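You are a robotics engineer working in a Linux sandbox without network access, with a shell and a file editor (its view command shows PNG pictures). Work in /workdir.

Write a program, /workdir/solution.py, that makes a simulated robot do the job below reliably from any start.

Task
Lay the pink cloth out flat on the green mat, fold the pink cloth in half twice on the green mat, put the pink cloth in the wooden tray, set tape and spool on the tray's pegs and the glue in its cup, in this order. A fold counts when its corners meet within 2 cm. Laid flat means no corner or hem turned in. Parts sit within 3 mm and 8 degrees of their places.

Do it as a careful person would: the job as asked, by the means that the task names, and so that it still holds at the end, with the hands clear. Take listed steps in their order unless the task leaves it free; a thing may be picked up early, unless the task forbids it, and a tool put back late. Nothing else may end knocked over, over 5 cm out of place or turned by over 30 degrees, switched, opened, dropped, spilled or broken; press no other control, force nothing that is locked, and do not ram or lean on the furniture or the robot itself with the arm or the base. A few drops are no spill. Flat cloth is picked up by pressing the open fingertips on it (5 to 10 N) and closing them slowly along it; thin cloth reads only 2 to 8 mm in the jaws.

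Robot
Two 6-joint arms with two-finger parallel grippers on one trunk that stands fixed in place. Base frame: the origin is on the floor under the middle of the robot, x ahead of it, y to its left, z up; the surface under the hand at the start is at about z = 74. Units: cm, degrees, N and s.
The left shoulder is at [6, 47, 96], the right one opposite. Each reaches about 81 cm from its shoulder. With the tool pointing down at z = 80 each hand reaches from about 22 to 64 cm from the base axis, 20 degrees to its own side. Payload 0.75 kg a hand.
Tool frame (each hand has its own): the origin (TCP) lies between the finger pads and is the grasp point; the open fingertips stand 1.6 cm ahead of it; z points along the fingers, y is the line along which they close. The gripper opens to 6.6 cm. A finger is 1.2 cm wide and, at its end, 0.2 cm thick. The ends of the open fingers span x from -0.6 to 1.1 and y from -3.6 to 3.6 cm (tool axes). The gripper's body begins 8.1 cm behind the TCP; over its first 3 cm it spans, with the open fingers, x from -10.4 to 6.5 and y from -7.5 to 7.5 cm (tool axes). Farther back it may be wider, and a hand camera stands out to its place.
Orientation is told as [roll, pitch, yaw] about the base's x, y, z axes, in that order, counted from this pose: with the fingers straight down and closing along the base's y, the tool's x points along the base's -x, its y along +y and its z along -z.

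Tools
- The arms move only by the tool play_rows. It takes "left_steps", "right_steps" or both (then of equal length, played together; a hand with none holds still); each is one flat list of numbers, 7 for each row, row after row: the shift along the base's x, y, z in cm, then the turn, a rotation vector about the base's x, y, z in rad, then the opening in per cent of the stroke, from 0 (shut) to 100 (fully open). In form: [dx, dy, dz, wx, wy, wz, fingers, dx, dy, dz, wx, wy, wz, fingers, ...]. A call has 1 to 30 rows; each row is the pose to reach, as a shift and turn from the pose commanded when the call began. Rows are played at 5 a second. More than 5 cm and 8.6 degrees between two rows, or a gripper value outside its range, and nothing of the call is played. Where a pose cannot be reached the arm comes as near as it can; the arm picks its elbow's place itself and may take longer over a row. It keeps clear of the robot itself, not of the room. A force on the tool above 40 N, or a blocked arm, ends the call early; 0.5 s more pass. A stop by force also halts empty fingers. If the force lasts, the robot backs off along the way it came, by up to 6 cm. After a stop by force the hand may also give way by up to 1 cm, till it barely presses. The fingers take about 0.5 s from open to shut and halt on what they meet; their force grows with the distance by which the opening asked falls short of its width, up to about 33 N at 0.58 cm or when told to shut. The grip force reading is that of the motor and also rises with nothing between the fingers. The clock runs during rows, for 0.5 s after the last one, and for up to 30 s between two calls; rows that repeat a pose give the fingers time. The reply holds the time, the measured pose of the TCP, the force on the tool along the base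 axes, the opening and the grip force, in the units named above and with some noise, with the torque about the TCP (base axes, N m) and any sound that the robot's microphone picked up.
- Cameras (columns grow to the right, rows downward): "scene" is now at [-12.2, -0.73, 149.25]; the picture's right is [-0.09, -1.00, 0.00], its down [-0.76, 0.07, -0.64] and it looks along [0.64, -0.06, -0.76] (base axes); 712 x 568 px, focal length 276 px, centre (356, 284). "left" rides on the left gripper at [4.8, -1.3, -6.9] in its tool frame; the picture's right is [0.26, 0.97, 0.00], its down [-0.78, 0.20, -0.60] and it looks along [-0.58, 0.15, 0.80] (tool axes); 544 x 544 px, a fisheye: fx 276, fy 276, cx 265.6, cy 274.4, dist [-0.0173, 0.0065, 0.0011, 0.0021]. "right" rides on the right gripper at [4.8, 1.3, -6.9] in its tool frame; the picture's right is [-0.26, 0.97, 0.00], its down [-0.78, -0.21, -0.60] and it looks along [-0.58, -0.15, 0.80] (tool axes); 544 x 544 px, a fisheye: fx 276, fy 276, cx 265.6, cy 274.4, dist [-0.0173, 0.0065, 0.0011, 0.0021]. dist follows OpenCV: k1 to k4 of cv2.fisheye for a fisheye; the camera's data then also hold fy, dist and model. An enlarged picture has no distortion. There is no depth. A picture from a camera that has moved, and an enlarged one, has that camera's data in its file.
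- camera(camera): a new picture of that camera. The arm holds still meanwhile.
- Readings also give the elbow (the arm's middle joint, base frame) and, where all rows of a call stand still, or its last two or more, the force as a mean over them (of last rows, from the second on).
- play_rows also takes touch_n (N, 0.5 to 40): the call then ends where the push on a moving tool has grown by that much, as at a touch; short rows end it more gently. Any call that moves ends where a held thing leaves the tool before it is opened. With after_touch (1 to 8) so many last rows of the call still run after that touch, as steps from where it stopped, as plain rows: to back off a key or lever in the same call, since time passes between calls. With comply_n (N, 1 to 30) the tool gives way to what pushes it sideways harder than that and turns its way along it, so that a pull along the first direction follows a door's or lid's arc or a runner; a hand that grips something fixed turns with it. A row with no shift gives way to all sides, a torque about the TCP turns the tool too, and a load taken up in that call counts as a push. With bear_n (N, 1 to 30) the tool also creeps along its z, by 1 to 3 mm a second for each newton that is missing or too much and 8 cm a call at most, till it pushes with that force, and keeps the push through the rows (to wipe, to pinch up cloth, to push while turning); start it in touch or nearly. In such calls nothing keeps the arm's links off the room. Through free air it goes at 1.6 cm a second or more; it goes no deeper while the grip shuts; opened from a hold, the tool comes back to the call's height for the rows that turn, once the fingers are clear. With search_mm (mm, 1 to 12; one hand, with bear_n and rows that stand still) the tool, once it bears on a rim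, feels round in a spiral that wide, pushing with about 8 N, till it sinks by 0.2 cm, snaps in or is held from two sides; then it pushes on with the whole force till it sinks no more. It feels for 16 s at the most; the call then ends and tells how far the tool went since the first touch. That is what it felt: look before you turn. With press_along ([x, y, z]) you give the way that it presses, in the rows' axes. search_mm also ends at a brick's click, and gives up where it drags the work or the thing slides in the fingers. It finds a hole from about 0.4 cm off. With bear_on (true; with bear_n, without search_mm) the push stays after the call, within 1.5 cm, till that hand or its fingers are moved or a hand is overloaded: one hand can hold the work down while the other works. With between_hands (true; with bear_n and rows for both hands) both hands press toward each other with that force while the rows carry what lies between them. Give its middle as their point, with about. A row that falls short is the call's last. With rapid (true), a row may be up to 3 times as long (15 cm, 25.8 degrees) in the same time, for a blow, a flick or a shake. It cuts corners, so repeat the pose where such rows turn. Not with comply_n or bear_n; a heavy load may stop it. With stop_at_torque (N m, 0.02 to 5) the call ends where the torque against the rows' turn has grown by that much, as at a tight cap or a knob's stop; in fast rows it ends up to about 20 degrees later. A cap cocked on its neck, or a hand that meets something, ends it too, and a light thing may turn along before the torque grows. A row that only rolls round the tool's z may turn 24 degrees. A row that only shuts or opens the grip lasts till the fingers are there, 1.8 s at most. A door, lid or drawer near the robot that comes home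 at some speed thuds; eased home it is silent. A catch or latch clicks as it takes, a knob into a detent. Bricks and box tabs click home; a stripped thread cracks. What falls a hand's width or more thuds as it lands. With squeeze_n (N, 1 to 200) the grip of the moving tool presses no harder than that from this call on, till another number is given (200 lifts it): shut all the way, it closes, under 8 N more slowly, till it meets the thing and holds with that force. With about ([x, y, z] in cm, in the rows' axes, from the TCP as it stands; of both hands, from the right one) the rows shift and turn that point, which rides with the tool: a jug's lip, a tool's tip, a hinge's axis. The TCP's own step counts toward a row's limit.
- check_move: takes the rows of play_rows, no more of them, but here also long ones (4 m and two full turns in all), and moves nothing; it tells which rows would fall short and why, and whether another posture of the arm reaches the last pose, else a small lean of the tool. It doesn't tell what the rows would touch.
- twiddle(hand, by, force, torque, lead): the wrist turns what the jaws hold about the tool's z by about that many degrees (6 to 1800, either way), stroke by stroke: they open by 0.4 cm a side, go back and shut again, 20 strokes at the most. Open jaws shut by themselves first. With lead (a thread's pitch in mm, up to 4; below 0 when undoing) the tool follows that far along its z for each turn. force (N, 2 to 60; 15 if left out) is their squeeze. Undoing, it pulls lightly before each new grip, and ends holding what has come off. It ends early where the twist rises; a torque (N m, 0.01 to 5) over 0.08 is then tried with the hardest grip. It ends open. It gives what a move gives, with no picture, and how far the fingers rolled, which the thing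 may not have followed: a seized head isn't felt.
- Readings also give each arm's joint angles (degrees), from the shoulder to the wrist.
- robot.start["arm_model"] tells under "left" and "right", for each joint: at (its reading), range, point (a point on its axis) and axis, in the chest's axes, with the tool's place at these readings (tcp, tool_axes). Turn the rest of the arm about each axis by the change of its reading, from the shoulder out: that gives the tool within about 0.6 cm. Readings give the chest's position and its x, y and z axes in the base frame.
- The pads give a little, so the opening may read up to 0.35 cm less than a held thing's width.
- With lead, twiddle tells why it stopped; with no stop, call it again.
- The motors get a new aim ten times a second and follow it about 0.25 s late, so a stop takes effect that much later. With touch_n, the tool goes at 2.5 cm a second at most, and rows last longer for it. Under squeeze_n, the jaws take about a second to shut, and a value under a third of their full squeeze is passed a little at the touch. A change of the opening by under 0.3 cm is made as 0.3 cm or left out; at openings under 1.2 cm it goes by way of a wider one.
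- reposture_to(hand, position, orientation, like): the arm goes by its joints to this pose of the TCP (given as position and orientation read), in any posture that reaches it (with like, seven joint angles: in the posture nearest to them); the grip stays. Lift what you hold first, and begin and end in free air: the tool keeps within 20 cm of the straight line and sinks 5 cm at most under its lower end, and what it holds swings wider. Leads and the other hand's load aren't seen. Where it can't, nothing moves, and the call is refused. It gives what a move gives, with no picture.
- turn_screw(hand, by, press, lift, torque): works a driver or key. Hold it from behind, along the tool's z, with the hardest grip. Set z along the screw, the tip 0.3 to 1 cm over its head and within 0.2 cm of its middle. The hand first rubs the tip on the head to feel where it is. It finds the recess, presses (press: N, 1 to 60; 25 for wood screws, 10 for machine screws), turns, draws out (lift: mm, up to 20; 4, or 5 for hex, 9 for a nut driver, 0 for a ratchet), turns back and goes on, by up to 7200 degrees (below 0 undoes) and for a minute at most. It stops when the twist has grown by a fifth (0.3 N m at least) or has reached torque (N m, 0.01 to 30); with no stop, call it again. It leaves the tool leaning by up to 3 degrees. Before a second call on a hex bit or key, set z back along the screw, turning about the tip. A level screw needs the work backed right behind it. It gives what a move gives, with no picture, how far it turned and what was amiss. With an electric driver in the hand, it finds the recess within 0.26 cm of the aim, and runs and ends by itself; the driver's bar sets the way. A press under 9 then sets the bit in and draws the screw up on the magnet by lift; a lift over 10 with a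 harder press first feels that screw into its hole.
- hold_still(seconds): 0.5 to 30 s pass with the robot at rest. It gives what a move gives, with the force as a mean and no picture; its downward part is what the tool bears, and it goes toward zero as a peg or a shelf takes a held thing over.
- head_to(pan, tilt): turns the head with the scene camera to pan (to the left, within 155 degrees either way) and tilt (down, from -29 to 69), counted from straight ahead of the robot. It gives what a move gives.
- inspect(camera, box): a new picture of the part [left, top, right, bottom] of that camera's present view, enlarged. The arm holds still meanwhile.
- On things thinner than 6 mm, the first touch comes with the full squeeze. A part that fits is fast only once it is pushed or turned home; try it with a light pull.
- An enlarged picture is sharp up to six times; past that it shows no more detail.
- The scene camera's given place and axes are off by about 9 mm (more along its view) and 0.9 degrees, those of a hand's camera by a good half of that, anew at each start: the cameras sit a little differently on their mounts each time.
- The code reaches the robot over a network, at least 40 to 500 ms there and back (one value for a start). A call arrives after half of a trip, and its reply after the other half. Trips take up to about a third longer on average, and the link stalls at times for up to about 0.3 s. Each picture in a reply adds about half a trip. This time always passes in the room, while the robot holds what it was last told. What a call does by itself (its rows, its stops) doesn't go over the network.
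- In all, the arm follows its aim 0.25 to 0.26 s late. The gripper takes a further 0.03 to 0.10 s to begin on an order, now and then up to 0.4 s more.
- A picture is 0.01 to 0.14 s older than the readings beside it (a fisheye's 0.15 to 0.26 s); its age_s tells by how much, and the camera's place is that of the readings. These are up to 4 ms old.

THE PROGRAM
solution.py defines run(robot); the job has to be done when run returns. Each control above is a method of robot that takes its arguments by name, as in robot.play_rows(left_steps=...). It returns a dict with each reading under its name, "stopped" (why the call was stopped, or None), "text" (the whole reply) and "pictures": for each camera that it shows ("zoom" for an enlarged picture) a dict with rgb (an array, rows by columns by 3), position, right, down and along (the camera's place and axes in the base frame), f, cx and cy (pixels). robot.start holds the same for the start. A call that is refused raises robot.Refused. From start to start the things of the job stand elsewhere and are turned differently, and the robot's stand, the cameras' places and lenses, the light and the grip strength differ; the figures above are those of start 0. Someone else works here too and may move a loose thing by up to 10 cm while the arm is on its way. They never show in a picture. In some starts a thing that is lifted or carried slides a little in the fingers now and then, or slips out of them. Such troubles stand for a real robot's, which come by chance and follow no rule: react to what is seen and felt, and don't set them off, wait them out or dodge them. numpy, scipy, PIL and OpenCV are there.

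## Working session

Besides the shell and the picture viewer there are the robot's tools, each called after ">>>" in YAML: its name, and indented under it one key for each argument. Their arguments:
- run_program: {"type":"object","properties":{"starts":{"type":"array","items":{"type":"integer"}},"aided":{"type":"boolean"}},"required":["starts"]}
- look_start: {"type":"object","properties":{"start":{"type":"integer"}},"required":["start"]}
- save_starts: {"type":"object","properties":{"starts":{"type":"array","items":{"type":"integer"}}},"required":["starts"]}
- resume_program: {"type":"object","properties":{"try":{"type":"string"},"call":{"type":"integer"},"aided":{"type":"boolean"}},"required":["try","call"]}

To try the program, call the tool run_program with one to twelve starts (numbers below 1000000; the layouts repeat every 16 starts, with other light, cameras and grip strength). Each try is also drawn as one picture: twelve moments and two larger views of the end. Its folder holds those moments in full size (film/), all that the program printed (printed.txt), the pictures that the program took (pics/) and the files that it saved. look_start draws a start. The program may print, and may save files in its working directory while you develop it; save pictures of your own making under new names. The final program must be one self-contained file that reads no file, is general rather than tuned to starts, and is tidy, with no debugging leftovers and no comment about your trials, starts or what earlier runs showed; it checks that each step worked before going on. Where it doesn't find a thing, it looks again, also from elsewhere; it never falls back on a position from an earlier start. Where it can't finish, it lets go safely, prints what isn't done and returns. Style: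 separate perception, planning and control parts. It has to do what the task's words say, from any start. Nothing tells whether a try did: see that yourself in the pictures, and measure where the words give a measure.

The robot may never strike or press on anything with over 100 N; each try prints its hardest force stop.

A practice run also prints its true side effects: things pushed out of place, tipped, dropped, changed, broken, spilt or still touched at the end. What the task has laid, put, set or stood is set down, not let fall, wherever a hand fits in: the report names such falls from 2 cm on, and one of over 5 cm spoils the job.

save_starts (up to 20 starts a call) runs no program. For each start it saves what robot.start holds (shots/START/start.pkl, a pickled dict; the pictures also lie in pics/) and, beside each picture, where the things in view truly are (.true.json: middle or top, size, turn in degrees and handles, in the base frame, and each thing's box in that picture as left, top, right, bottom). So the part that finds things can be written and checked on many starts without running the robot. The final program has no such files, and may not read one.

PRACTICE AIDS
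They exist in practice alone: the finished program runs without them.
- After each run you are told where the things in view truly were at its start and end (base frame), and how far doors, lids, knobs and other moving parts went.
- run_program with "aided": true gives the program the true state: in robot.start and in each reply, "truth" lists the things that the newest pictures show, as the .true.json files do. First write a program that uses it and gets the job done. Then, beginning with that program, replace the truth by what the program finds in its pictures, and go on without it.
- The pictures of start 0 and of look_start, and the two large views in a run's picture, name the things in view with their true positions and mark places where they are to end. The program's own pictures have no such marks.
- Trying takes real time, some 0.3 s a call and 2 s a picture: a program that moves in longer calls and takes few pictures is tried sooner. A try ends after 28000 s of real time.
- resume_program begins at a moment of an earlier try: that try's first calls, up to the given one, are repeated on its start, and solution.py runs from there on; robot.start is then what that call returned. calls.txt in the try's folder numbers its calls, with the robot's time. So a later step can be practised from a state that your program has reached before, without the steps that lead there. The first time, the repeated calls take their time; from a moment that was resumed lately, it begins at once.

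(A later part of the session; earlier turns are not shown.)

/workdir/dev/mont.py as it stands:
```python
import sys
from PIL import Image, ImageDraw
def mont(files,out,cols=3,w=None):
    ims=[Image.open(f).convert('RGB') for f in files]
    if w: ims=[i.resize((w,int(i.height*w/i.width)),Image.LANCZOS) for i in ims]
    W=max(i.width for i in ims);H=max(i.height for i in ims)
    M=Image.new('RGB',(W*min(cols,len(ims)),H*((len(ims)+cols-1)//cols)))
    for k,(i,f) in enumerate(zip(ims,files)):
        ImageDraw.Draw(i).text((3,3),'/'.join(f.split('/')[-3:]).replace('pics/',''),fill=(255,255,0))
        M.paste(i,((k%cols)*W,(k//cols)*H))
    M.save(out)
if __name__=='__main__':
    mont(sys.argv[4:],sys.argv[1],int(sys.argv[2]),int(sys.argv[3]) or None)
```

```bash
cd /workdir; for s in 6 9 7 2 0 14 5; do echo "== $s"; grep -E "HELD|overhangs|folded\?|goal|STOWED|STAGE (fold|turn)|flat\? True|folding:|starting" runs/141_start$s/log.txt | sed -e 's/cover.*TRUE/TRUE/' | cut -c1-230; done
```

```text
== 6
[176 441s]   flat? True flaw 0.61 TRUE open 0.99 sides [35.  35.2 33.  33. ] z [0.  0.  0.  1.8] err [[-0.6, 0.3], [-0.2, -0.6], [0.2, -0.2], [2.4, -1.1]]
[177 441s] STAGE fold_once [1.36, 1.44]
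[192 474s]   overhangs [array([2.47, 1.65]), array([2.67, 0.51])]
[193 474s]   HELD shut d012_shut.jpg corner-tips [-2.   1.9  1.5] [-3.1  0.6 -0.7] tips [30.8  5.9  0.9] [ 33.7 -22.7   1.1] far [63.5 11.5  0. ] [ 62.3 -22.    1.8] [0.16, 0.13]
[193 474s] STAGE turn_over [0.16, 0.13]
[196 478s]   HELD raised d014_raised.jpg corner-tips [-0.3  1.6  2. ] [-1.4  2.   0.3] tips [28.7  6.  15.1] [ 32.2 -24.8  15.3] far [52.4  9.2  0. ] [ 52.6 -23.8   1.9] [0.16, 0.13]
[196 478s]    goal [50.93 -7.05] 4.67 32.53
[199 484s]   HELD down  corner-tips [0.8 1.3 1.6] [ 0.6  1.2 -0.5] tips [49.4  8.9  1.7] [ 52.2 -23.1   1.6] far [53.   9.5  0. ] [ 52.1 -23.7   1.4] [0.16, 0.12]
[208 498s]   folded? 1 flaw 0.87 rough 0.02 TRUE gap 1.9 far-near L [ 0.7 -0.2 -0.6] R [-0.3 -1.3  1.4]
[208 498s] STAGE turn_strip [1.36, 1.43]
[215 520s]   folded? 1 flaw 0.50 rough 0.02 TRUE gap 2.0 far-near L [ 0.5  0.7 -0.4] R [ 1.2 -0.7  1.5]
[230 554s]   overhangs [array([3.99, 2.12]), array([2.94, 1.75])]
[231 554s]   HELD shut d019_shut.jpg corner-tips [-1.6  2.9  0. ] [-3.1  2.   0.3] tips [32.9  4.6  1.4] [31.  -6.4  1.1] far [63.6  1.6  1.7] [62.4  2.6  0.4] [0.18, 1.02]
[233 556s] STAGE turn_over [0.18, 1.02]
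[236 561s]   HELD raised d022_raised.jpg corner-tips [-1.4  0.3  2.5] [-1.  -0.8  2.7] tips [29.7  1.9 15.3] [ 29.5 -10.3  15.4] far [51.9  3.1  1.7] [50.5  4.   0.4] [0.18, 0.2]
[236 561s]    goal [49.66 -3.91] 3.64 13.44
[239 568s]   HELD down  corner-tips [2.2 0.2 2.1] [2.9 0.8 0.6] tips [48.8  2.5  1.6] [49.8 -9.7  1.8] far [52.   3.4  1.7] [50.9  4.5  1.1] [0.2, 0.23]
[248 580s]   folded? 2 flaw 0.63 rough 0.01 TRUE gap 1.3 far-near L [-0.8  0.3  0.6] R [ 1.  -0.6  0. ] L-R [-0.2  0.   0.3]
[251 580s] STOWED False gap 1.3 [[-0.5, 0.2, 0.5], [0.3, -0.1, -0.2], [-0.4, 0.3, -0.2], [0.6, -0.3, -0.2]]
[268 617s] STOWED True gap 1.6 [[-0.4, -0.7, 0.4], [0.6, 0.5, -0.1], [-0.4, -0.3, -0.2], [0.1, 0.4, -0.1]]
== 9
[146 366s]   flat? True flaw 0.78 TRUE open 0.99 sides [34.7 35.  33.5 33.7] z [0.  0.1 0.  1. ] err [[-0.0, 0.4], [0.2, -0.1], [-0.1, 0.1], [1.5, -0.7]]
[170 428s]   flat? True flaw 0.62 TRUE open 1.0 sides [34.6 35.  34.9 34.8] z [0.  0.1 0.  0.1] err [[-0.4, -0.0], [-0.4, -0.1], [-0.3, -0.5], [-0.1, 0.6]]
[171 428s] STAGE fold_once [1.36, 1.36]
[186 460s]   overhangs [array([2.  , 1.95]), array([2.55, 1.66])]
[187 460s]   HELD shut d013_shut.jpg corner-tips [-1.2  2.   1.2] [-2.1 -1.5  0.8] tips [30.1 13.5  1.2] [ 30.1 -15.6   1.2] far [63.3 15.3  0. ] [ 62.6 -20.    0.2] [0.15, 0.15]
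[187 460s] STAGE turn_over [0.15, 0.15]
[190 464s]   HELD raised d015_raised.jpg corner-tips [-0.1  1.5  1.4] [-0.9 -0.3  2. ] tips [29.  13.5 14.8] [ 28.7 -17.4  15. ] far [55.2 13.5  0. ] [ 54.4 -21.3   0.2] [0.15, 0.15]
[190 464s]    goal [52.29 -4.92] -1.45 31.18
[193 471s]   HELD down  corner-tips [0.4 1.4 1.2] [ 1.1 -0.9  1.4] tips [52.7 10.6  1.8] [ 52.  -20.5   1.8] far [53.5 13.4  0. ] [ 55.8 -21.7   0.2] [0.15, 0.15]
[202 483s]   folded? 1 flaw 0.52 rough 0.01 TRUE gap 2.5 far-near L [-0.3  0.6  0. ] R [ 2.3  0.  -0.9]
[202 483s] STAGE turn_strip [1.43, 1.43]
[209 504s]   folded? 1 flaw 0.63 rough 0.00 TRUE gap 2.4 far-near L [-0.6 -0.3  0. ] R [ 0.4  2.2 -0.9]
[224 537s]   overhangs [array([3.28, 2.62]), array([2.78, 1.81])]
[225 537s]   HELD shut d020_shut.jpg corner-tips [-2.2  2.3  1.1] [-1.7  2.6  1.8] tips [30.8  3.2  1.2] [29.9 -7.9  1.1] far [63.4  4.   0.2] [61.2  3.3  0.9] [0.19, 0.22]
[227 539s] STAGE turn_over [0.19, 0.22]
[230 544s]   HELD raised d023_raised.jpg corner-tips [-0.9  0.7  2.8] [-0.3  1.3  2.9] tips [29.6  3.6 15.2] [29.  -7.9 15. ] far [54.4  5.3  0.2] [52.2  4.6  0.9] [0.19, 0.19]
[230 544s]    goal [50.92 -2.85] -3.19 12.62
[233 550s]   HELD down  corner-tips [1.9 1.2 2.1] [1.3 1.9 2.1] tips [50.9  3.1  1.6] [50.6 -8.5  2. ] far [54.4  5.4  0.2] [52.5  4.6  0.9] [0.19, 0.19]
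[242 563s]   folded? 2 flaw 0.85 rough 0.07 TRUE gap 1.8 far-near L [ 1.2 -1.   0.1] R [1.6 0.6 0.1] L-R [0.4 0.3 0.1]
[245 563s] STOWED False gap 1.8 [[0.8, -0.3, 0.1], [-0.4, 0.7, -0.0], [-1.0, -0.5, -0.1], [0.6, 0.2, -0.0]]
[262 600s] STOWED True gap 2.5 [[0.6, 0.2, 0.3], [0.0, -1.0, 0.0], [0.1, -0.6, 0.2], [-0.8, 1.3, -0.6]]
== 7
[70 170s]   flat? True flaw 0.72 TRUE open 0.98 sides [35.1 34.7 34.6 34.8] z [-0.2 -0.2  0.   0. ] err [[-0.5, 0.3], [-0.7, -0.3], [0.2, -0.7], [-0.1, 0.5]]
[94 234s]   flat? True flaw 0.53 TRUE open 0.99 sides [34.8 35.3 34.9 33.6] z [0.  0.  0.  1.3] err [[-0.2, -0.1], [-0.1, -0.2], [0.1, 0.0], [0.5, -0.9]]
[95 234s] STAGE fold_once [1.35, 1.38]
[110 270s]   overhangs [array([2.37, 1.66]), array([2.93, 0.97])]
[111 270s]   HELD shut d008_shut.jpg corner-tips [-1.7  1.7  1.5] [-3.2 -1.3 -0.2] tips [30.8  6.8  1. ] [ 32.8 -22.2   0.8] far [63.8 12.2  0. ] [ 63.7 -22.    1.3] [0.18, 0.16]
[111 270s] STAGE turn_over [0.18, 0.16]
[114 274s]   HELD raised d010_raised.jpg corner-tips [-0.5  1.2  2. ] [-2.5  0.2  1.1] tips [29.8  7.8 15.2] [ 31.4 -23.4  15.4] far [54.5 10.9  0. ] [ 54.8 -22.4   1.3] [0.18, 0.13]
[114 274s]    goal [52.03 -5.89] 0.69 32.08
[117 281s]   HELD down  corner-tips [0.9 1.2 1.7] [ 2.1 -0.4  1. ] tips [52.  10.2  1.8] [ 52.4 -22.1   1.5] far [55.1 11.1  0. ] [ 53.7 -22.4   1.3] [0.18, 0.13]
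[126 293s]   folded? 1 flaw 0.56 rough 0.01 TRUE gap 1.5 far-near L [ 1.1 -0.7 -0.8] R [-0.8 -0.1 -0.4]
[126 293s] STAGE turn_strip [1.38, 1.43]
[133 314s]   folded? 1 flaw 0.68 rough 0.01 TRUE gap 1.6 far-near L [ 0.9  1.1 -0.7] R [ 0.3 -1.3  0. ]
[148 346s]   overhangs [array([3.52, 2.2 ]), array([3.49, 1.53])]
[149 346s]   HELD shut d015_shut.jpg corner-tips [-1.2  2.4  1.4] [-2.5  1.7  1.3] tips [31.5  3.   1.3] [31.  -8.2  1.2] far [63.5  2.1  1.2] [63.   3.8  0.6] [0.21, 0.18]
[151 349s] STAGE turn_over [0.18, 0.18]
[154 354s]   HELD raised d018_raised.jpg corner-tips [-0.4  1.3  2.3] [-0.5  0.1  2.9] tips [29.3  1.6 15.2] [ 29.1 -10.4  15.1] far [52.7  1.7  1.2] [52.1  3.4  0.6] [0.21, 0.18]
[154 354s]    goal [50.12 -5.53] -0.85 13.37
[157 360s]   HELD down  corner-tips [0.7 1.6 1.9] [2.  1.1 1.7] tips [50.1  0.7  1.9] [ 50.  -11.7   1.7] far [52.6  1.7  1.2] [52.1  3.4  0.6] [0.21, 0.18]
[166 372s]   folded? 2 flaw 0.61 rough 0.01 TRUE gap 2.2 far-near L [-0.8  0.2  0.3] R [ 1.  -1.3  0.4] L-R [ 0.7 -0.5  0.6]
[169 372s] STOWED False gap 2.2 [[-0.1, -0.2, 0.5], [0.8, -0.4, 0.2], [-0.9, 0.9, -0.5], [0.1, -0.4, -0.1]]
[186 413s] STOWED False gap 2.7 [[-1.0, -0.8, -0.2], [1.2, 0.8, 0.2], [-0.6, -0.6, -0.2], [0.6, 0.5, 0.2]]
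[191 417s] STOWED False gap 2.7 [[-1.0, -0.8, -0.2], [1.2, 0.8, 0.2], [-0.6, -0.6, -0.2], [0.6, 0.5, 0.2]]
[196 420s] STOWED False gap 2.7 [[-1.0, -0.8, -0.2], [1.2, 0.8, 0.2], [-0.6, -0.6, -0.2], [0.6, 0.5, 0.2]]
[201 423s] STOWED False gap 2.7 [[-1.0, -0.8, -0.2], [1.2, 0.8, 0.2], [-0.6, -0.6, -0.2], [0.6, 0.5, 0.2]]
[213 452s] starting over with the cloth: the cloth does not lie folded in the tray
== 2
[121 315s]   flat? True flaw 0.61 TRUE open 0.98 sides [34.3 35.1 34.1 34.5] z [0.8 0.1 0.  0. ] err [[-0.4, 0.3], [-0.8, -0.3], [-0.3, -0.2], [-0.3, 0.3]]
[122 315s] STAGE fold_once [1.36, 1.44]
[137 348s]   overhangs [array([2.44, 1.72]), array([3.36, 1.86])]
[138 348s]   HELD shut d009_shut.jpg corner-tips [-2.5  1.5  0.7] [-2.8 -1.7  0.9] tips [31.1  7.   1.1] [ 33.6 -21.7   1. ] far [63.3 11.8  0.8] [ 65.8 -23.4   0. ] [0.17, 0.15]
[138 348s] STAGE turn_over [0.17, 0.15]
[141 352s]   HELD raised d011_raised.jpg corner-tips [-0.8 -0.5  2.1] [-1.3 -0.2  2.4] tips [29.   7.7 15.1] [ 30.7 -22.9  15. ] far [53.5 10.8  0.8] [ 55.4 -23.9   0. ] [0.15, 0.15]
[141 352s]    goal [51.22 -6.53] 0.94 31.21
[144 359s]   HELD down  corner-tips [2.1 0.4 1.2] [ 1.5 -0.9  1.9] tips [51.2  9.1  1.7] [ 51.6 -22.3   1.6] far [53.5 10.9  0.8] [ 55.2 -24.    0. ] [0.15, 0.15]
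[153 372s]   folded? 1 flaw 0.47 rough 0.02 TRUE gap 1.9 far-near L [0.2 0.2 0. ] R [ 1.5  0.  -1.2]
[153 372s] STAGE turn_strip [1.36, 1.36]
[160 393s]   folded? 1 flaw 0.40 rough 0.01 TRUE gap 1.7 far-near L [-0.2  0.3 -0.1] R [ 0.3  1.3 -1.1]
[175 426s]   overhangs [array([4.02, 2.28]), array([4.07, 1.24])]
[176 426s]   HELD shut d016_shut.jpg corner-tips [-2.8  2.5  0.3] [-3.2  2.5  1.3] tips [31.7  3.4  1.2] [30.9 -8.   1. ] far [63.4  3.5  0. ] [62.9  2.3  1.1] [0.21, 0.2]
[178 428s] STAGE turn_over [0.2, 0.2]
[181 433s]   HELD raised d019_raised.jpg corner-tips [-2.1  1.1  1.2] [-0.3 -0.1  3.2] tips [28.9  4.2 15.2] [28.5 -8.5 15.3] far [52.3  3.9  0. ] [51.9  2.6  1.1] [0.21, 0.18]
[181 433s]    goal [47.67 -6.13] -6.28 13.79
[184 439s]   HELD down  corner-tips [2.7 0.1 2. ] [2.1 0.8 2.2] tips [48.2  0.4  1.8] [ 46.8 -12.6   1.8] far [52.   4.1  0. ] [51.8  2.7  1.5] [0.2, 0.2]
[193 452s]   folded? 2 flaw 2.06 rough 0.19 TRUE gap 1.9 far-near L [ 0.3 -0.2  0.1] R [-0.1  1.1 -0.4] L-R [-0.4 -1.2  0.2]
[193 452s] starting over with the cloth: the cloth does not lie true after 2 folds
== 0
[207 556s]   flat? True flaw 0.50 TRUE open 1.0 sides [33.9 35.4 34.8 33.5] z [2.1 0.  0.  0.1] err [[0.9, 1.1], [-0.2, -0.1], [-0.4, 0.0], [0.2, -0.2]]
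[208 556s] STAGE fold_once [1.37, 1.37]
[223 590s]   overhangs [array([2.3 , 1.94]), array([3.38, 0.5 ])]
[224 590s]   HELD shut d013_shut.jpg corner-tips [-1.8  1.9  1. ] [-3.3  0.  -0.3] tips [32.3  9.4  1.3] [ 32.  -19.8   1.1] far [64.1  9.1  2.1] [ 63.1 -24.9   0.2] [0.15, 0.15]
[224 590s] STAGE turn_over [0.15, 0.15]
[227 595s]   HELD raised d015_raised.jpg corner-tips [-0.7  0.5  2.1] [-2.3  0.5  0.6] tips [31.   9.5 14.8] [ 30.  -22.2  14.9] far [55.3  9.   2.1] [ 54.5 -24.5   0.2] [0.15, 0.15]
[227 595s]    goal [52.71 -7.56] -4.57 32.36
[230 602s]   HELD down  corner-tips [1.2 1.  1.7] [1.6 1.  1.3] tips [54.3  8.5  1.8] [ 51.5 -23.7   1.7] far [55.6  9.1  2.1] [ 54.4 -24.6   0.2] [0.15, 0.15]
[239 616s]   folded? 1 flaw 0.40 rough 0.02 TRUE gap 1.8 far-near L [ 0.1 -0.2 -0.2] R [ 0.9 -0.7 -1.4]
[239 616s] STAGE turn_strip [1.37, 1.44]
[246 638s]   folded? 1 flaw 0.70 rough 0.01 TRUE gap 1.7 far-near L [ 0.3  0.1 -0.1] R [ 0.7  0.6 -1.4]
[260 672s] folding: a corner is not in the hand
[264 681s]   folded? 1 flaw 0.75 rough 0.02 TRUE gap 1.7 far-near L [ 0.3  0.  -0.1] R [ 0.9  0.6 -1.3]
[279 718s]   overhangs [array([2.37, 1.73]), array([2.63, 1.25])]
[280 718s]   HELD shut d021_shut.jpg corner-tips [-2.3  1.1  0. ] [-3.1  0.9  1.5] tips [30.4  2.4  1.2] [29.4 -8.   1. ] far [62.6  2.6  0.2] [61.6  2.1  1.6] [0.23, 0.23]
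[282 721s] STAGE turn_over [0.23, 0.23]
[285 726s]   HELD raised d024_raised.jpg corner-tips [-1.3 -0.7  1.8] [-1.6  0.2  2.7] tips [29.1  4.1 15.4] [28.3 -7.6 15.1] far [53.9  3.8  0.2] [52.2  3.4  1.6] [0.23, 0.23]
[285 726s]    goal [50.78 -4.12] -10.49 13.07
[288 733s]   HELD down  corner-tips [ 1.6 -0.9  1.6] [1.3 0.1 2.5] tips [51.6  1.8  1.7] [ 49.6 -10.3   1.7] far [54.1  3.7  0.2] [52.4  3.4  1.8] [0.19, 0.23]
[297 747s]   folded? 2 flaw 6.86 rough 0.09 TRUE gap 10.8 far-near L [-1.1  0.5 -0.2] R [ 1.4  0.4 -1.4] L-R [ 4.6 -9.  -0.6]
[297 747s] starting over with the cloth: the cloth does not lie true after 2 folds
== 14
[231 573s]   flat? True flaw 0.65 TRUE open 0.98 sides [34.7 35.4 35.  34.2] z [0.  0.  0.  1.3] err [[0.4, -0.0], [0.0, -0.0], [-0.1, 0.0], [-0.4, -0.3]]
[232 573s] STAGE fold_once [1.37, 1.4]
[246 610s] folding: a corner is not in the hand
[250 618s] starting over with the cloth: the cloth does not lie true after 0 folds
[301 746s]   flat? True flaw 0.64 TRUE open 0.99 sides [34.8 35.6 35.2 34.1] z [0.1 0.  0.  1.1] err [[0.2, -0.3], [-0.0, -0.1], [-0.3, 0.3], [-0.6, -0.4]]
[302 746s] STAGE fold_once [1.44, 1.37]
[317 782s]   overhangs [array([2.37, 1.97]), array([3.19, 1.03])]
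[318 782s]   HELD shut d020_shut.jpg corner-tips [-1.8  1.9  1.3] [-3.4 -0.6  0.4] tips [31.4  6.8  1.3] [ 32.1 -22.3   1.1] far [64.4  9.9  0.1] [ 63.8 -25.2   1.1] [0.16, 0.14]
[318 782s] STAGE turn_over [0.16, 0.14]
[321 787s]   HELD raised d022_raised.jpg corner-tips [-0.6  1.2  1.9] [-0.9  1.6  2.3] tips [30.5  8.1 15. ] [ 30.5 -23.1  15.1] far [55.1  9.1  0.1] [ 54.2 -25.4   1.1] [0.16, 0.14]
[321 787s]    goal [51.9  -8.78] -4.12 31.80
[324 793s]   HELD down  corner-tips [0.4 1.4 1.7] [ 2.4 -1.   0.4] tips [53.1  7.   1.9] [ 50.9 -24.7   1.5] far [55.2  9.1  0.2] [ 54.3 -25.4   1.1] [0.16, 0.14]
[333 806s]   folded? 1 flaw 0.39 rough 0.00 TRUE gap 1.6 far-near L [ 0.3  0.8 -1.4] R [0.9 0.5 0.1]
[333 806s] STAGE turn_strip [1.37, 1.44]
[340 827s]   folded? 1 flaw 0.68 rough 0.00 TRUE gap 1.6 far-near L [-0.6  0.4 -1.4] R [-0.3  0.6  0. ]
[355 859s]   overhangs [array([4.5, 1.4]), array([4.5 , 2.31])]
[356 859s]   HELD shut d027_shut.jpg corner-tips [-6.4  1.6 -0.9] [-6.4  0.6  0.3] tips [31.6  3.2  1.2] [30.3 -8.   1.2] far [59.4  6.5  0.5] [59.6  6.   0.4] [0.2, 0.18]
[359 863s] folding: a layer is not in the hand
[363 871s]   folded? 1 flaw 0.38 rough 0.00 TRUE gap 1.3 far-near L [ 0.1  0.6 -1.2] R [-0.2  0.5  0.1]
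[363 871s] STAGE turn_strip [1.4, 1.39]
[370 888s]   folded? 1 flaw 0.34 rough 0.00 TRUE gap 1.2 far-near L [-0.2  0.5 -1.1] R [-0.2  0.5  0. ]
[378 911s] folding: stopped in row 3 (left hand): the force on the tool passed its limit at 40 N (the readings are from after the stop); the commanded pose is now the measured one
[381 918s]   folded? 1 flaw 0.90 rough 0.01 TRUE gap 1.4 far-near L [ 0.4  0.6 -1.2] R [0.1 0.3 0. ]
[396 954s]   overhangs [array([4.5 , 2.67]), array([4.5 , 2.09])]
[397 954s]   HELD shut d032_shut.jpg corner-tips [-5.2  2.8 -1. ] [-5.1  2.2 -0.1] tips [30.4  2.2  1.2] [29.3 -7.9  1. ] far [57.9  5.1  0.5] [57.3  5.1  0.6] [0.18, 0.34]
[400 959s] folding: a layer is not in the hand
[404 966s]   folded? 1 flaw 0.69 rough 0.02 TRUE gap 1.4 far-near L [-0.4  0.8 -1.1] R [ 0.6  0.  -0.1]
[404 966s] STAGE turn_strip [1.39, 1.44]
[411 983s]   folded? 1 flaw 0.55 rough 0.01 TRUE gap 1.1 far-near L [-0.3  0.7 -0.8] R [ 0.5  0.  -0.1]
[425 1014s] folding: a corner is not in the hand
[428 1022s] starting over with the cloth: the cloth could not be picked up
== 5
```

```bash
cd /workdir; ls runs/141_start{6,9,7,2,0,14}/ | grep -E "zoom|stowed|:" | tr '\n' ' '; python3 dev/mont.py /tmp/m.png 3 640 $(for s in 6 9 7 2 0 14; do ls runs/141_start$s/d*_zoom.jpg | sed -n 1,2p; done)
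```

```text
runs/141_start0/: d016_zoom.jpg d017_zoom.jpg d025_zoom.jpg d026_zoom.jpg runs/141_start14/: d023_zoom.jpg d024_zoom.jpg runs/141_start2/: d012_zoom.jpg d013_zoom.jpg d020_zoom.jpg d021_zoom.jpg runs/141_start6/: d015_zoom.jpg d016_zoom.jpg d023_zoom.jpg d024_zoom.jpg d031_stowed.jpg runs/141_start7/: d011_zoom.jpg d012_zoom.jpg d019_zoom.jpg d020_zoom.jpg runs/141_start9/: d016_zoom.jpg d017_zoom.jpg d024_zoom.jpg d025_zoom.jpg d032_stowed.jpg 
```

View /tmp/m.png

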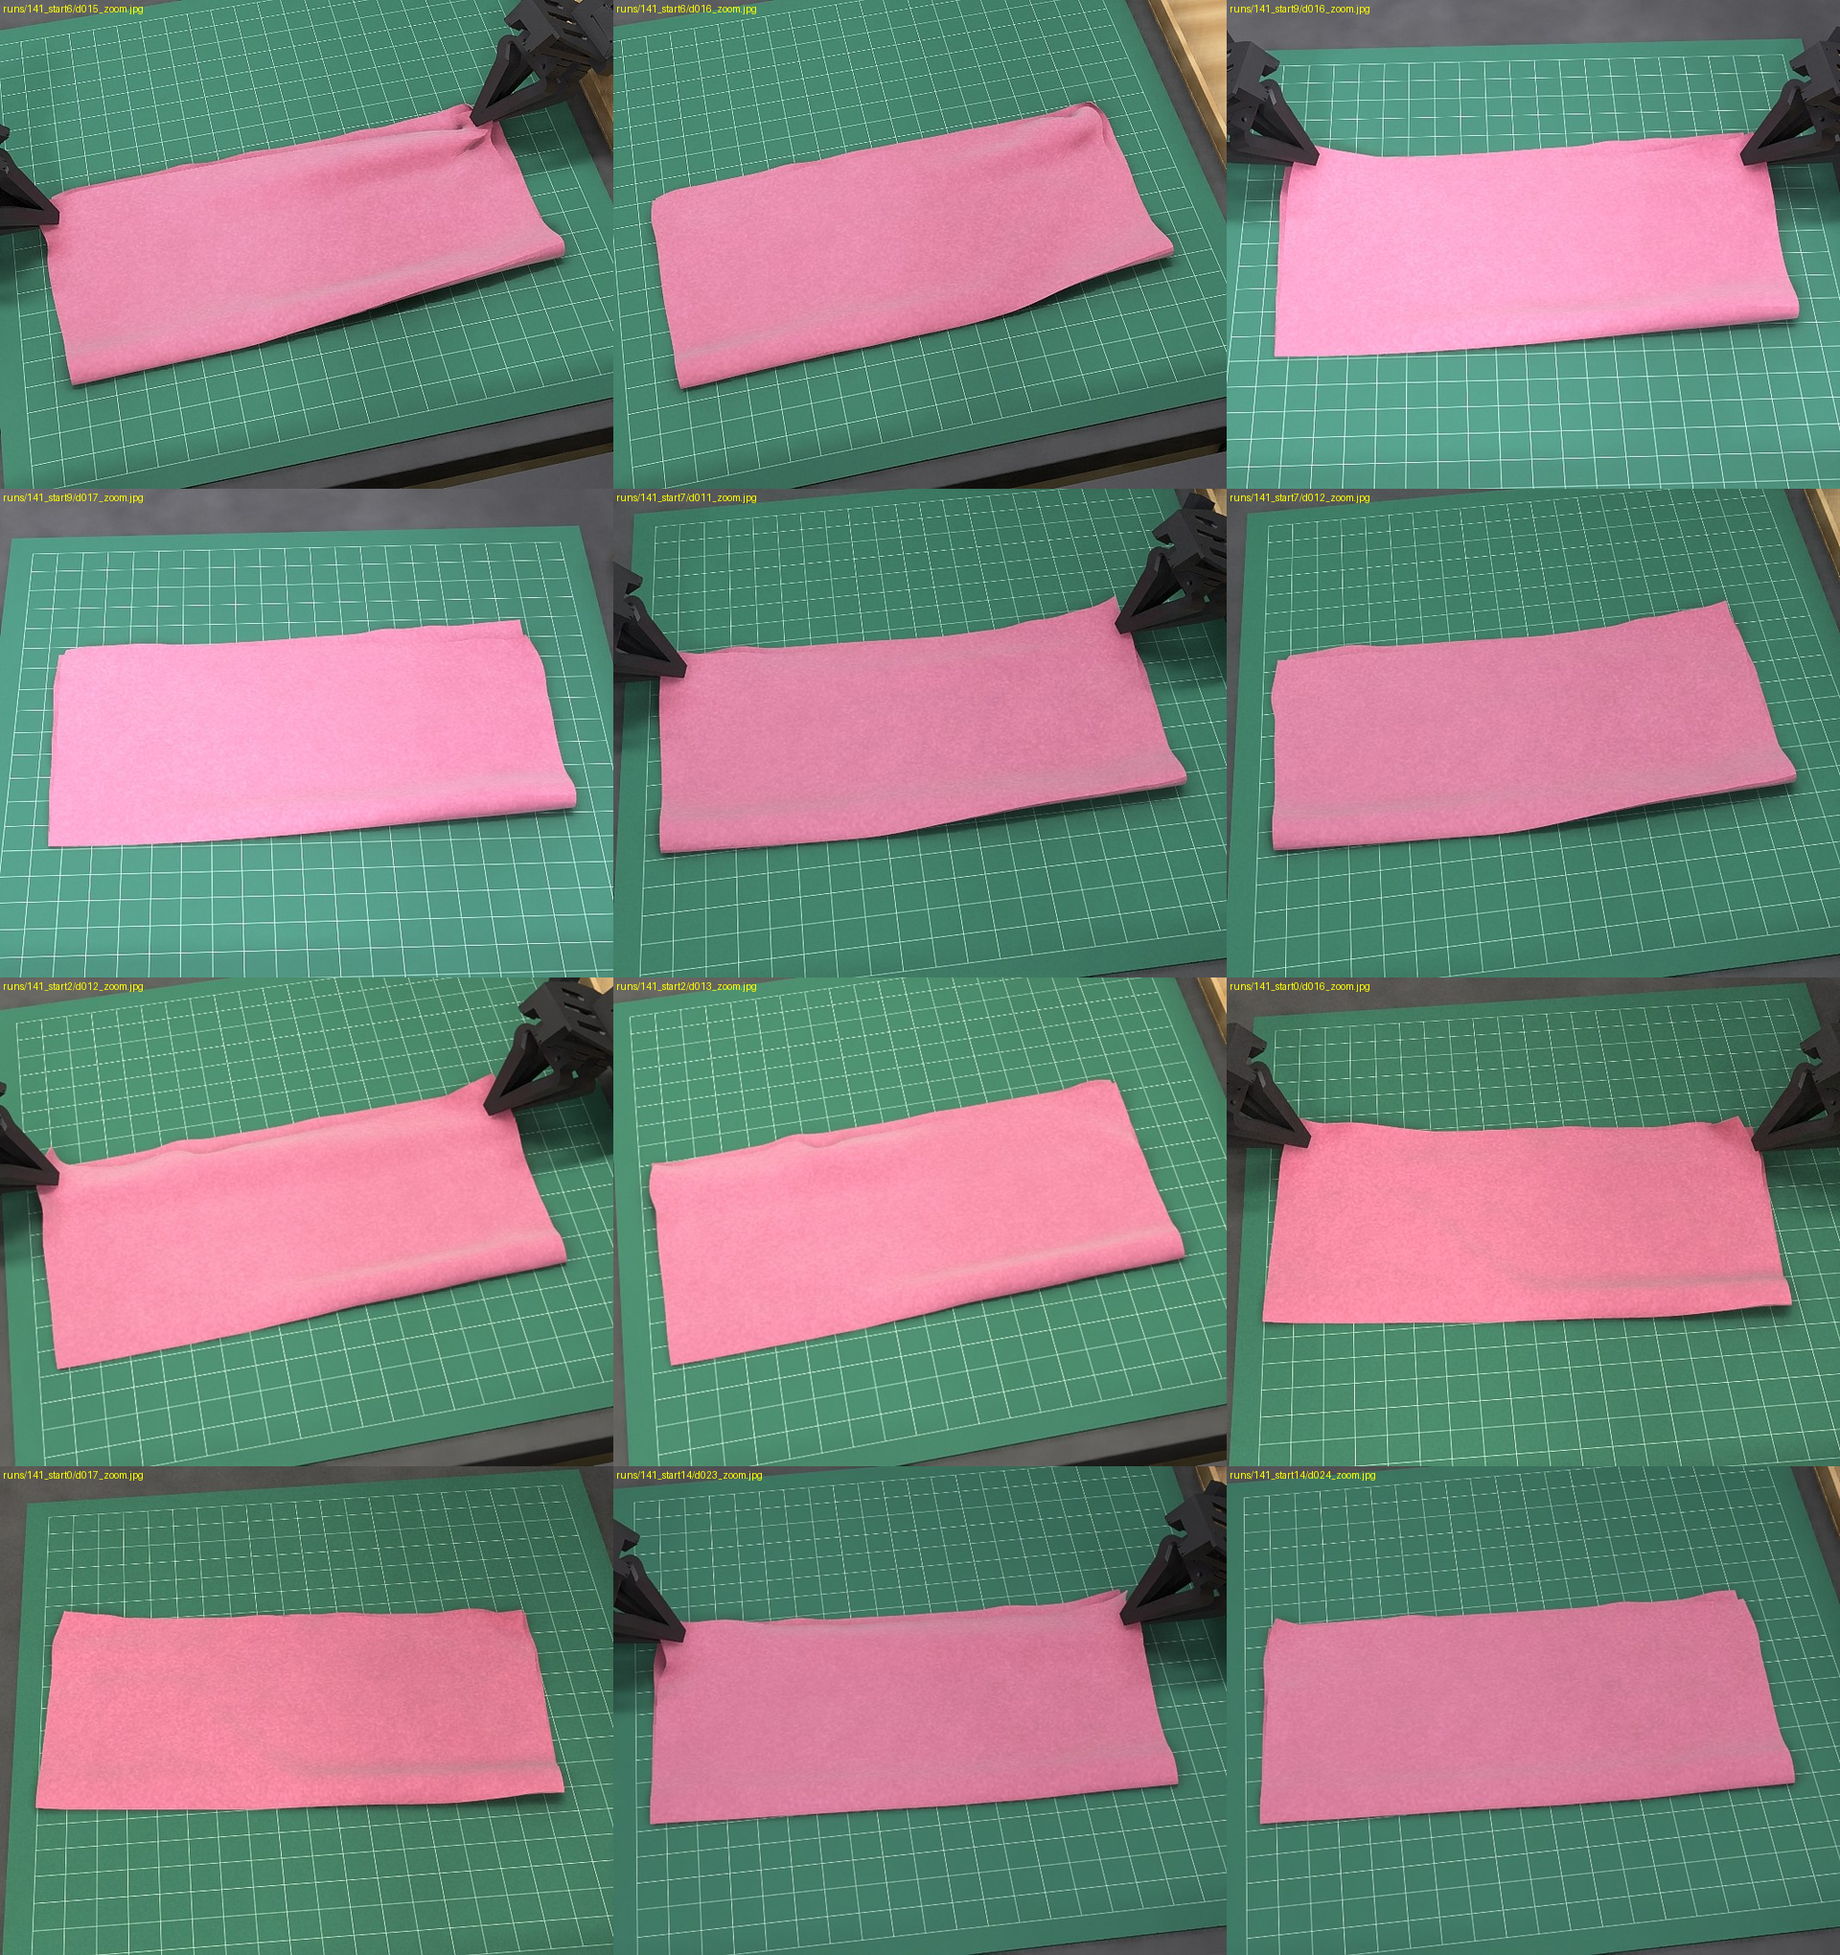

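```bash
cd /workdir; cat dev/slides.py | head -40; python3 dev/slides.py 141 | cut -c1-220 | head -90
```

```text
import sys,re,glob,numpy as np
from numpy import array
rows=[]
for d in sorted(glob.glob(f'/workdir/runs/{sys.argv[1]}_start*'),key=lambda s:int(s.split('start')[-1])):
    cur=None; stage=''
    for l in open(d+'/log.txt'):
        if 'STAGE' in l: stage=l.split()[3]
        if '  mouth' in l:
            m,sl,names=eval('('+l[l.find('[('):].replace('] [','],[')+')'); cur=dict(start=d.split('start')[-1],m=m,sl=sl,names=names,stage=stage,slid=None,hard=False,vary={},corner=None)
        elif cur is None: continue
        elif '  slid' in l and cur['slid'] is None: cur['slid']=eval(l[l.find('[('):]); cur['stop']=cur.get('who','')
        elif 'STOP' in l:
            if cur['slid'] is None: cur['who']=l[l.find('(')+1]
            if 'limit' in l or 'blocked' in l: cur['hard']=l[l.find('(')+1]
        elif '  vary' in l: cur['vary']=eval(l[l.find('{'):])
        elif 'take [' in l or 'scooped' in l or 'spreading' in l or 'folding' in l:
            w=eval(l[l.rfind('['):]) if 'take' in l else [0,float(l.split()[-1])] if 'scooped' in l else [-1,-1]
            rolls=re.findall(r"'(B[^']*)'",l) or ['','']
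            for a,s,n,sd,r in zip(cur['m'],cur['sl'],cur['names'],cur['slid'],rolls):
                rows.append(dict(start=cur['start'],name=n[:4]+a[0],side=a[0],stage=cur['stage'],p=a[1],inward=s,dev=sd[1],slant=sd[2],F=sd[3],stop=cur['stop']==a[0],anystop=bool(cur['stop']),hard=cur['hard']==a[0],w=w[a[0]=='r'],roll=r,**cur['vary']))
            cur=None
if __name__=='__main__':
    np.set_printoptions(precision=2,suppress=True)
    for r in rows:
        az=np.degrees(np.arctan2(r['p'][1]-(47 if r['side']=='l' else -47),r['p'][0]-6)); r['off']=(np.degrees(np.arctan2(*r['inward'][::-1]))-az+180)%360-180; r['rad']=np.hypot(r['p'][1]-(47 if r['side']=='l' else -47),r['p'][0]-6)
    if len(sys.argv)>2:
      for r in rows:
        if eval(sys.argv[2]): print(r['start'],r['name'],r['stage'],r['roll'],'off %.0f r %.0f slant %d'%(r['off'],r['rad'],r['slant']),r['dev'],r['F'],r.get('SKIM'),'STOP'*r['stop'],'HARD'*r['hard'],r['w'])
    R=[r for r in rows if 'crease' not in r['stage'] and 'packet' not in r['stage']]
    def stat(name,sel):
        x=[r for r in R if sel(r)]
        if x: print(name,len(x),'stop %.2f hard %.2f miss %.2f'%(np.mean([r['stop'] for r in x]),np.mean([r['hard'] for r in x]),np.mean([not .105<r['w']<1 for r in x if r['w']>=0])),'z',np.percentile([r['dev'][2] for r in x if not r['anystop']] or [0],[10,50,90]))
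    for k in ('SKIM','ARCH_BERTH','ARCH_INSET','ARCH_WIDTH'):
        for v in sorted({r[k] for r in R if k in r}): stat((k,v),lambda r:r.get(k)==v)
    for a,b in ((0,20),(20,35),(35,50),(50,70),(70,100),(100,180)):
        for v in sorted({r.get('SKIM',0) for r in R}): stat((a,b,v),lambda r:a<=abs(r['off'])<b and r.get('SKIM',0)==v)Traceback (most recent call last):
  File "/workdir/dev/slides.py", line 9, in <module>
    m,sl,names=eval('('+l[l.find('[('):].replace('] [','],[')+')'); cur=dict(start=d.split('start')[-1],m=m,sl=sl,names=names,stage=stage,slid=None,hard=False,vary={},corner=None)
    ^^^^^^^^^^
ValueError: not enough values to unpack (expected 3, got 2)
```

```bash
cd /workdir; cat dev/m2.py dev/m3.py dev/load.py; ls runs/141_start7 runs/141_start7/pics | head -80; ls runs/141_start7/film
```

```text
exec(open('/workdir/dev/load.py').read())
import sys,re
from numpy import array
run=sys.argv[1]; out=[]; data=[]
for d in sorted(glob.glob(f'runs/{run}_start*'),key=lambda s:int(s.split('start')[-1])):
    arms,mat,sc,shift=state(d); files={s:sorted(glob.glob(f'{d}/pics/*_{s}.png'))[6:] for s in SIDES}; cur=[]; stage=''
    for l in open(d+'/log.txt'):
        if 'STAGE' in l: stage=l.split()[3]
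        if '  mouth' in l:
            m,inw,names=eval('('+l[l.find('[('):].replace('] [','],[')+')'); cur=[]
            for (s,tips,F),i,n in zip(m,inw,names):
                side='left' if s=='l' else 'right'; cur.append(dict(d=d,side=side,inward=i,name=n,file=files[side].pop(0),stage=stage))
        elif '  slid' in l and cur and 'slant' not in cur[0]:
            for c,s in zip(cur,eval(l[l.find('[('):])): c['slant']=s[2]; c['dev']=s[1]; c['stop']='stopped' in l
        elif '  vary' in l:
            for c in cur: c.update(eval(l[l.find('{'):]))
        elif ('take [' in l or 'scooped' in l or 'spreading' in l or 'folding' in l) and cur:
            w=eval(l[l.rfind('['):]) if 'take' in l else [-1,-1]
            for c in cur:
                c['w']=w[c['side']=='right']
                if 'slant' not in c or 'crease' in c['stage'] or 'packet' in c['stage']: continue
                a=arms[c['side']]; v0=View(pic(c['file'])); v=a.corrected(v0); p,R=a.true_pose(a.joints_at(v0))
                low=p+R@TIPS-R[:,1]*np.sign(R[2,1])*4.2/2
                way=toward(bearing(c['inward'])+c['slant'])/math.cos(math.radians(c['slant']))
                c['edge']=low[:2]+2.0*way; c['view']=(v.p,v.R); c['low']=low; data.append(c)
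            cur=[]
pickle.dump(data,open(f'/tmp/mouths{run}.pkl','wb')); print(len(data))
exec(open('/workdir/dev/load.py').read())
import sys
data=pickle.load(open(f'/tmp/mouths{sys.argv[1]}.pkl','rb')); data=[c for c in data if eval(sys.argv[2])]; print(len(data)); a,b=map(int,sys.argv[3:5]); out=[]
for c in data[a:b]:
    v=View(pic(c['file'])).posed(*c['view']); along=toward(bearing(c['inward'])-90)
    u,h=np.meshgrid(np.arange(-5,5,.033),np.arange(4,-1,-.033))
    P=at(c['edge'],MAT_Z)+u[...,None]*at(along,0)+h[...,None]*UP
    im=v.sample(v.rgb,P).copy(); im=(255*(im/255.)**.7).astype(np.uint8)
    for k in (-.6,.6): cv2.circle(im,(int((5+k)/.033),int((4-.35)/.033)),2,(0,255,255),-1)
    cv2.line(im,(0,121),(300,121),(255,255,0),1)
    cv2.putText(im,f"{c['d'].split('start')[-1]} {c['name'][:4]}{c['side'][0]} w{c['w']} W{c.get('ARCH_WIDTH')} I{c.get('ARCH_INSET')} s{c['slant']}",(2,12),0,.42,(0,0,255),1); out.append(im)
while len(out)%6: out.append(out[0]*0)
save('/tmp/m.png',np.vstack([np.hstack(out[k:k+6]) for k in range(0,len(out),6)]))
import glob,json,pickle,cv2,numpy as np
exec(''.join(open(f).read() for f in sorted(glob.glob('/workdir/src/*.py'))))
np.set_printoptions(precision=2,suppress=True,linewidth=200)
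def pic(path):
    d=json.load(open(path[:-4]+'.json')); d['rgb']=cv2.imread(path)[...,::-1]; return d
def save(path,rgb): cv2.imwrite(path,np.ascontiguousarray(rgb[...,::-1]))
def state(folder):
    d=pickle.load(open(folder+'/state.pkl','rb')); arms={}
    for s in SIDES: arms[s]=Arm.__new__(Arm); arms[s].__dict__.update(d['arms'][s])
    sc=View.__new__(View); sc.__dict__.update(d['scene'])
    return arms,Frame(*d['mat']),sc,d['shift']
runs/141_start7:
calls.txt
d001_scene.jpg
d002_scene.jpg
d003_scene.jpg
d004_scene.jpg
d005_scene.jpg
d006_scene.jpg
d007_scene.jpg
d008_shut.jpg
d009_scene.jpg
d010_raised.jpg
d011_zoom.jpg
d012_zoom.jpg
d013_scene.jpg
d014_scene.jpg
d015_shut.jpg
d016_scene.jpg
d017_scene.jpg
d018_raised.jpg
d019_zoom.jpg
d020_zoom.jpg
d021_scene.jpg
d022_scene.jpg
d023_scene.jpg
d024_scene.jpg
d025_scene.jpg
d026_scene.jpg
d027_scene.jpg
d028_scene.jpg
d029_scene.jpg
d030_scene.jpg
d031_scene.jpg
d032_scene.jpg
d033_scene.jpg
d034_scene.jpg
d035_scene.jpg
d036_scene.jpg
d037_scene.jpg
d038_scene.jpg
d039_scene.jpg
d040_scene.jpg
d041_scene.jpg
d042_scene.jpg
d043_scene.jpg
d044_scene.jpg
d045_tape.jpg
d046_tape.jpg
d047_tape.jpg
d048_spool.jpg
d049_spool.jpg
d050_spool.jpg
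d051_glue.jpg
d052_glue.jpg
d053_glue.jpg
film
film.png
log.txt
pics
printed.txt
solution.py
state.pkl

runs/141_start7/pics:
000_left.json
000_left.png
000_right.json
000_right.png
000_scene.json
000_scene.png
002_scene.json
002_scene.png
003_zoom.json
003_zoom.png
005_left.json
005_left.png
006_right.json
006_right.png
009_left.json
009_left.png
00_0s.png
01_28s.png
02_69s.png
03_93s.png
04_143s.png
05_187s.png
06_265s.png
07_337s.png
08_472s.png
09_583s.png
10_761s.png
11_843s.png
```

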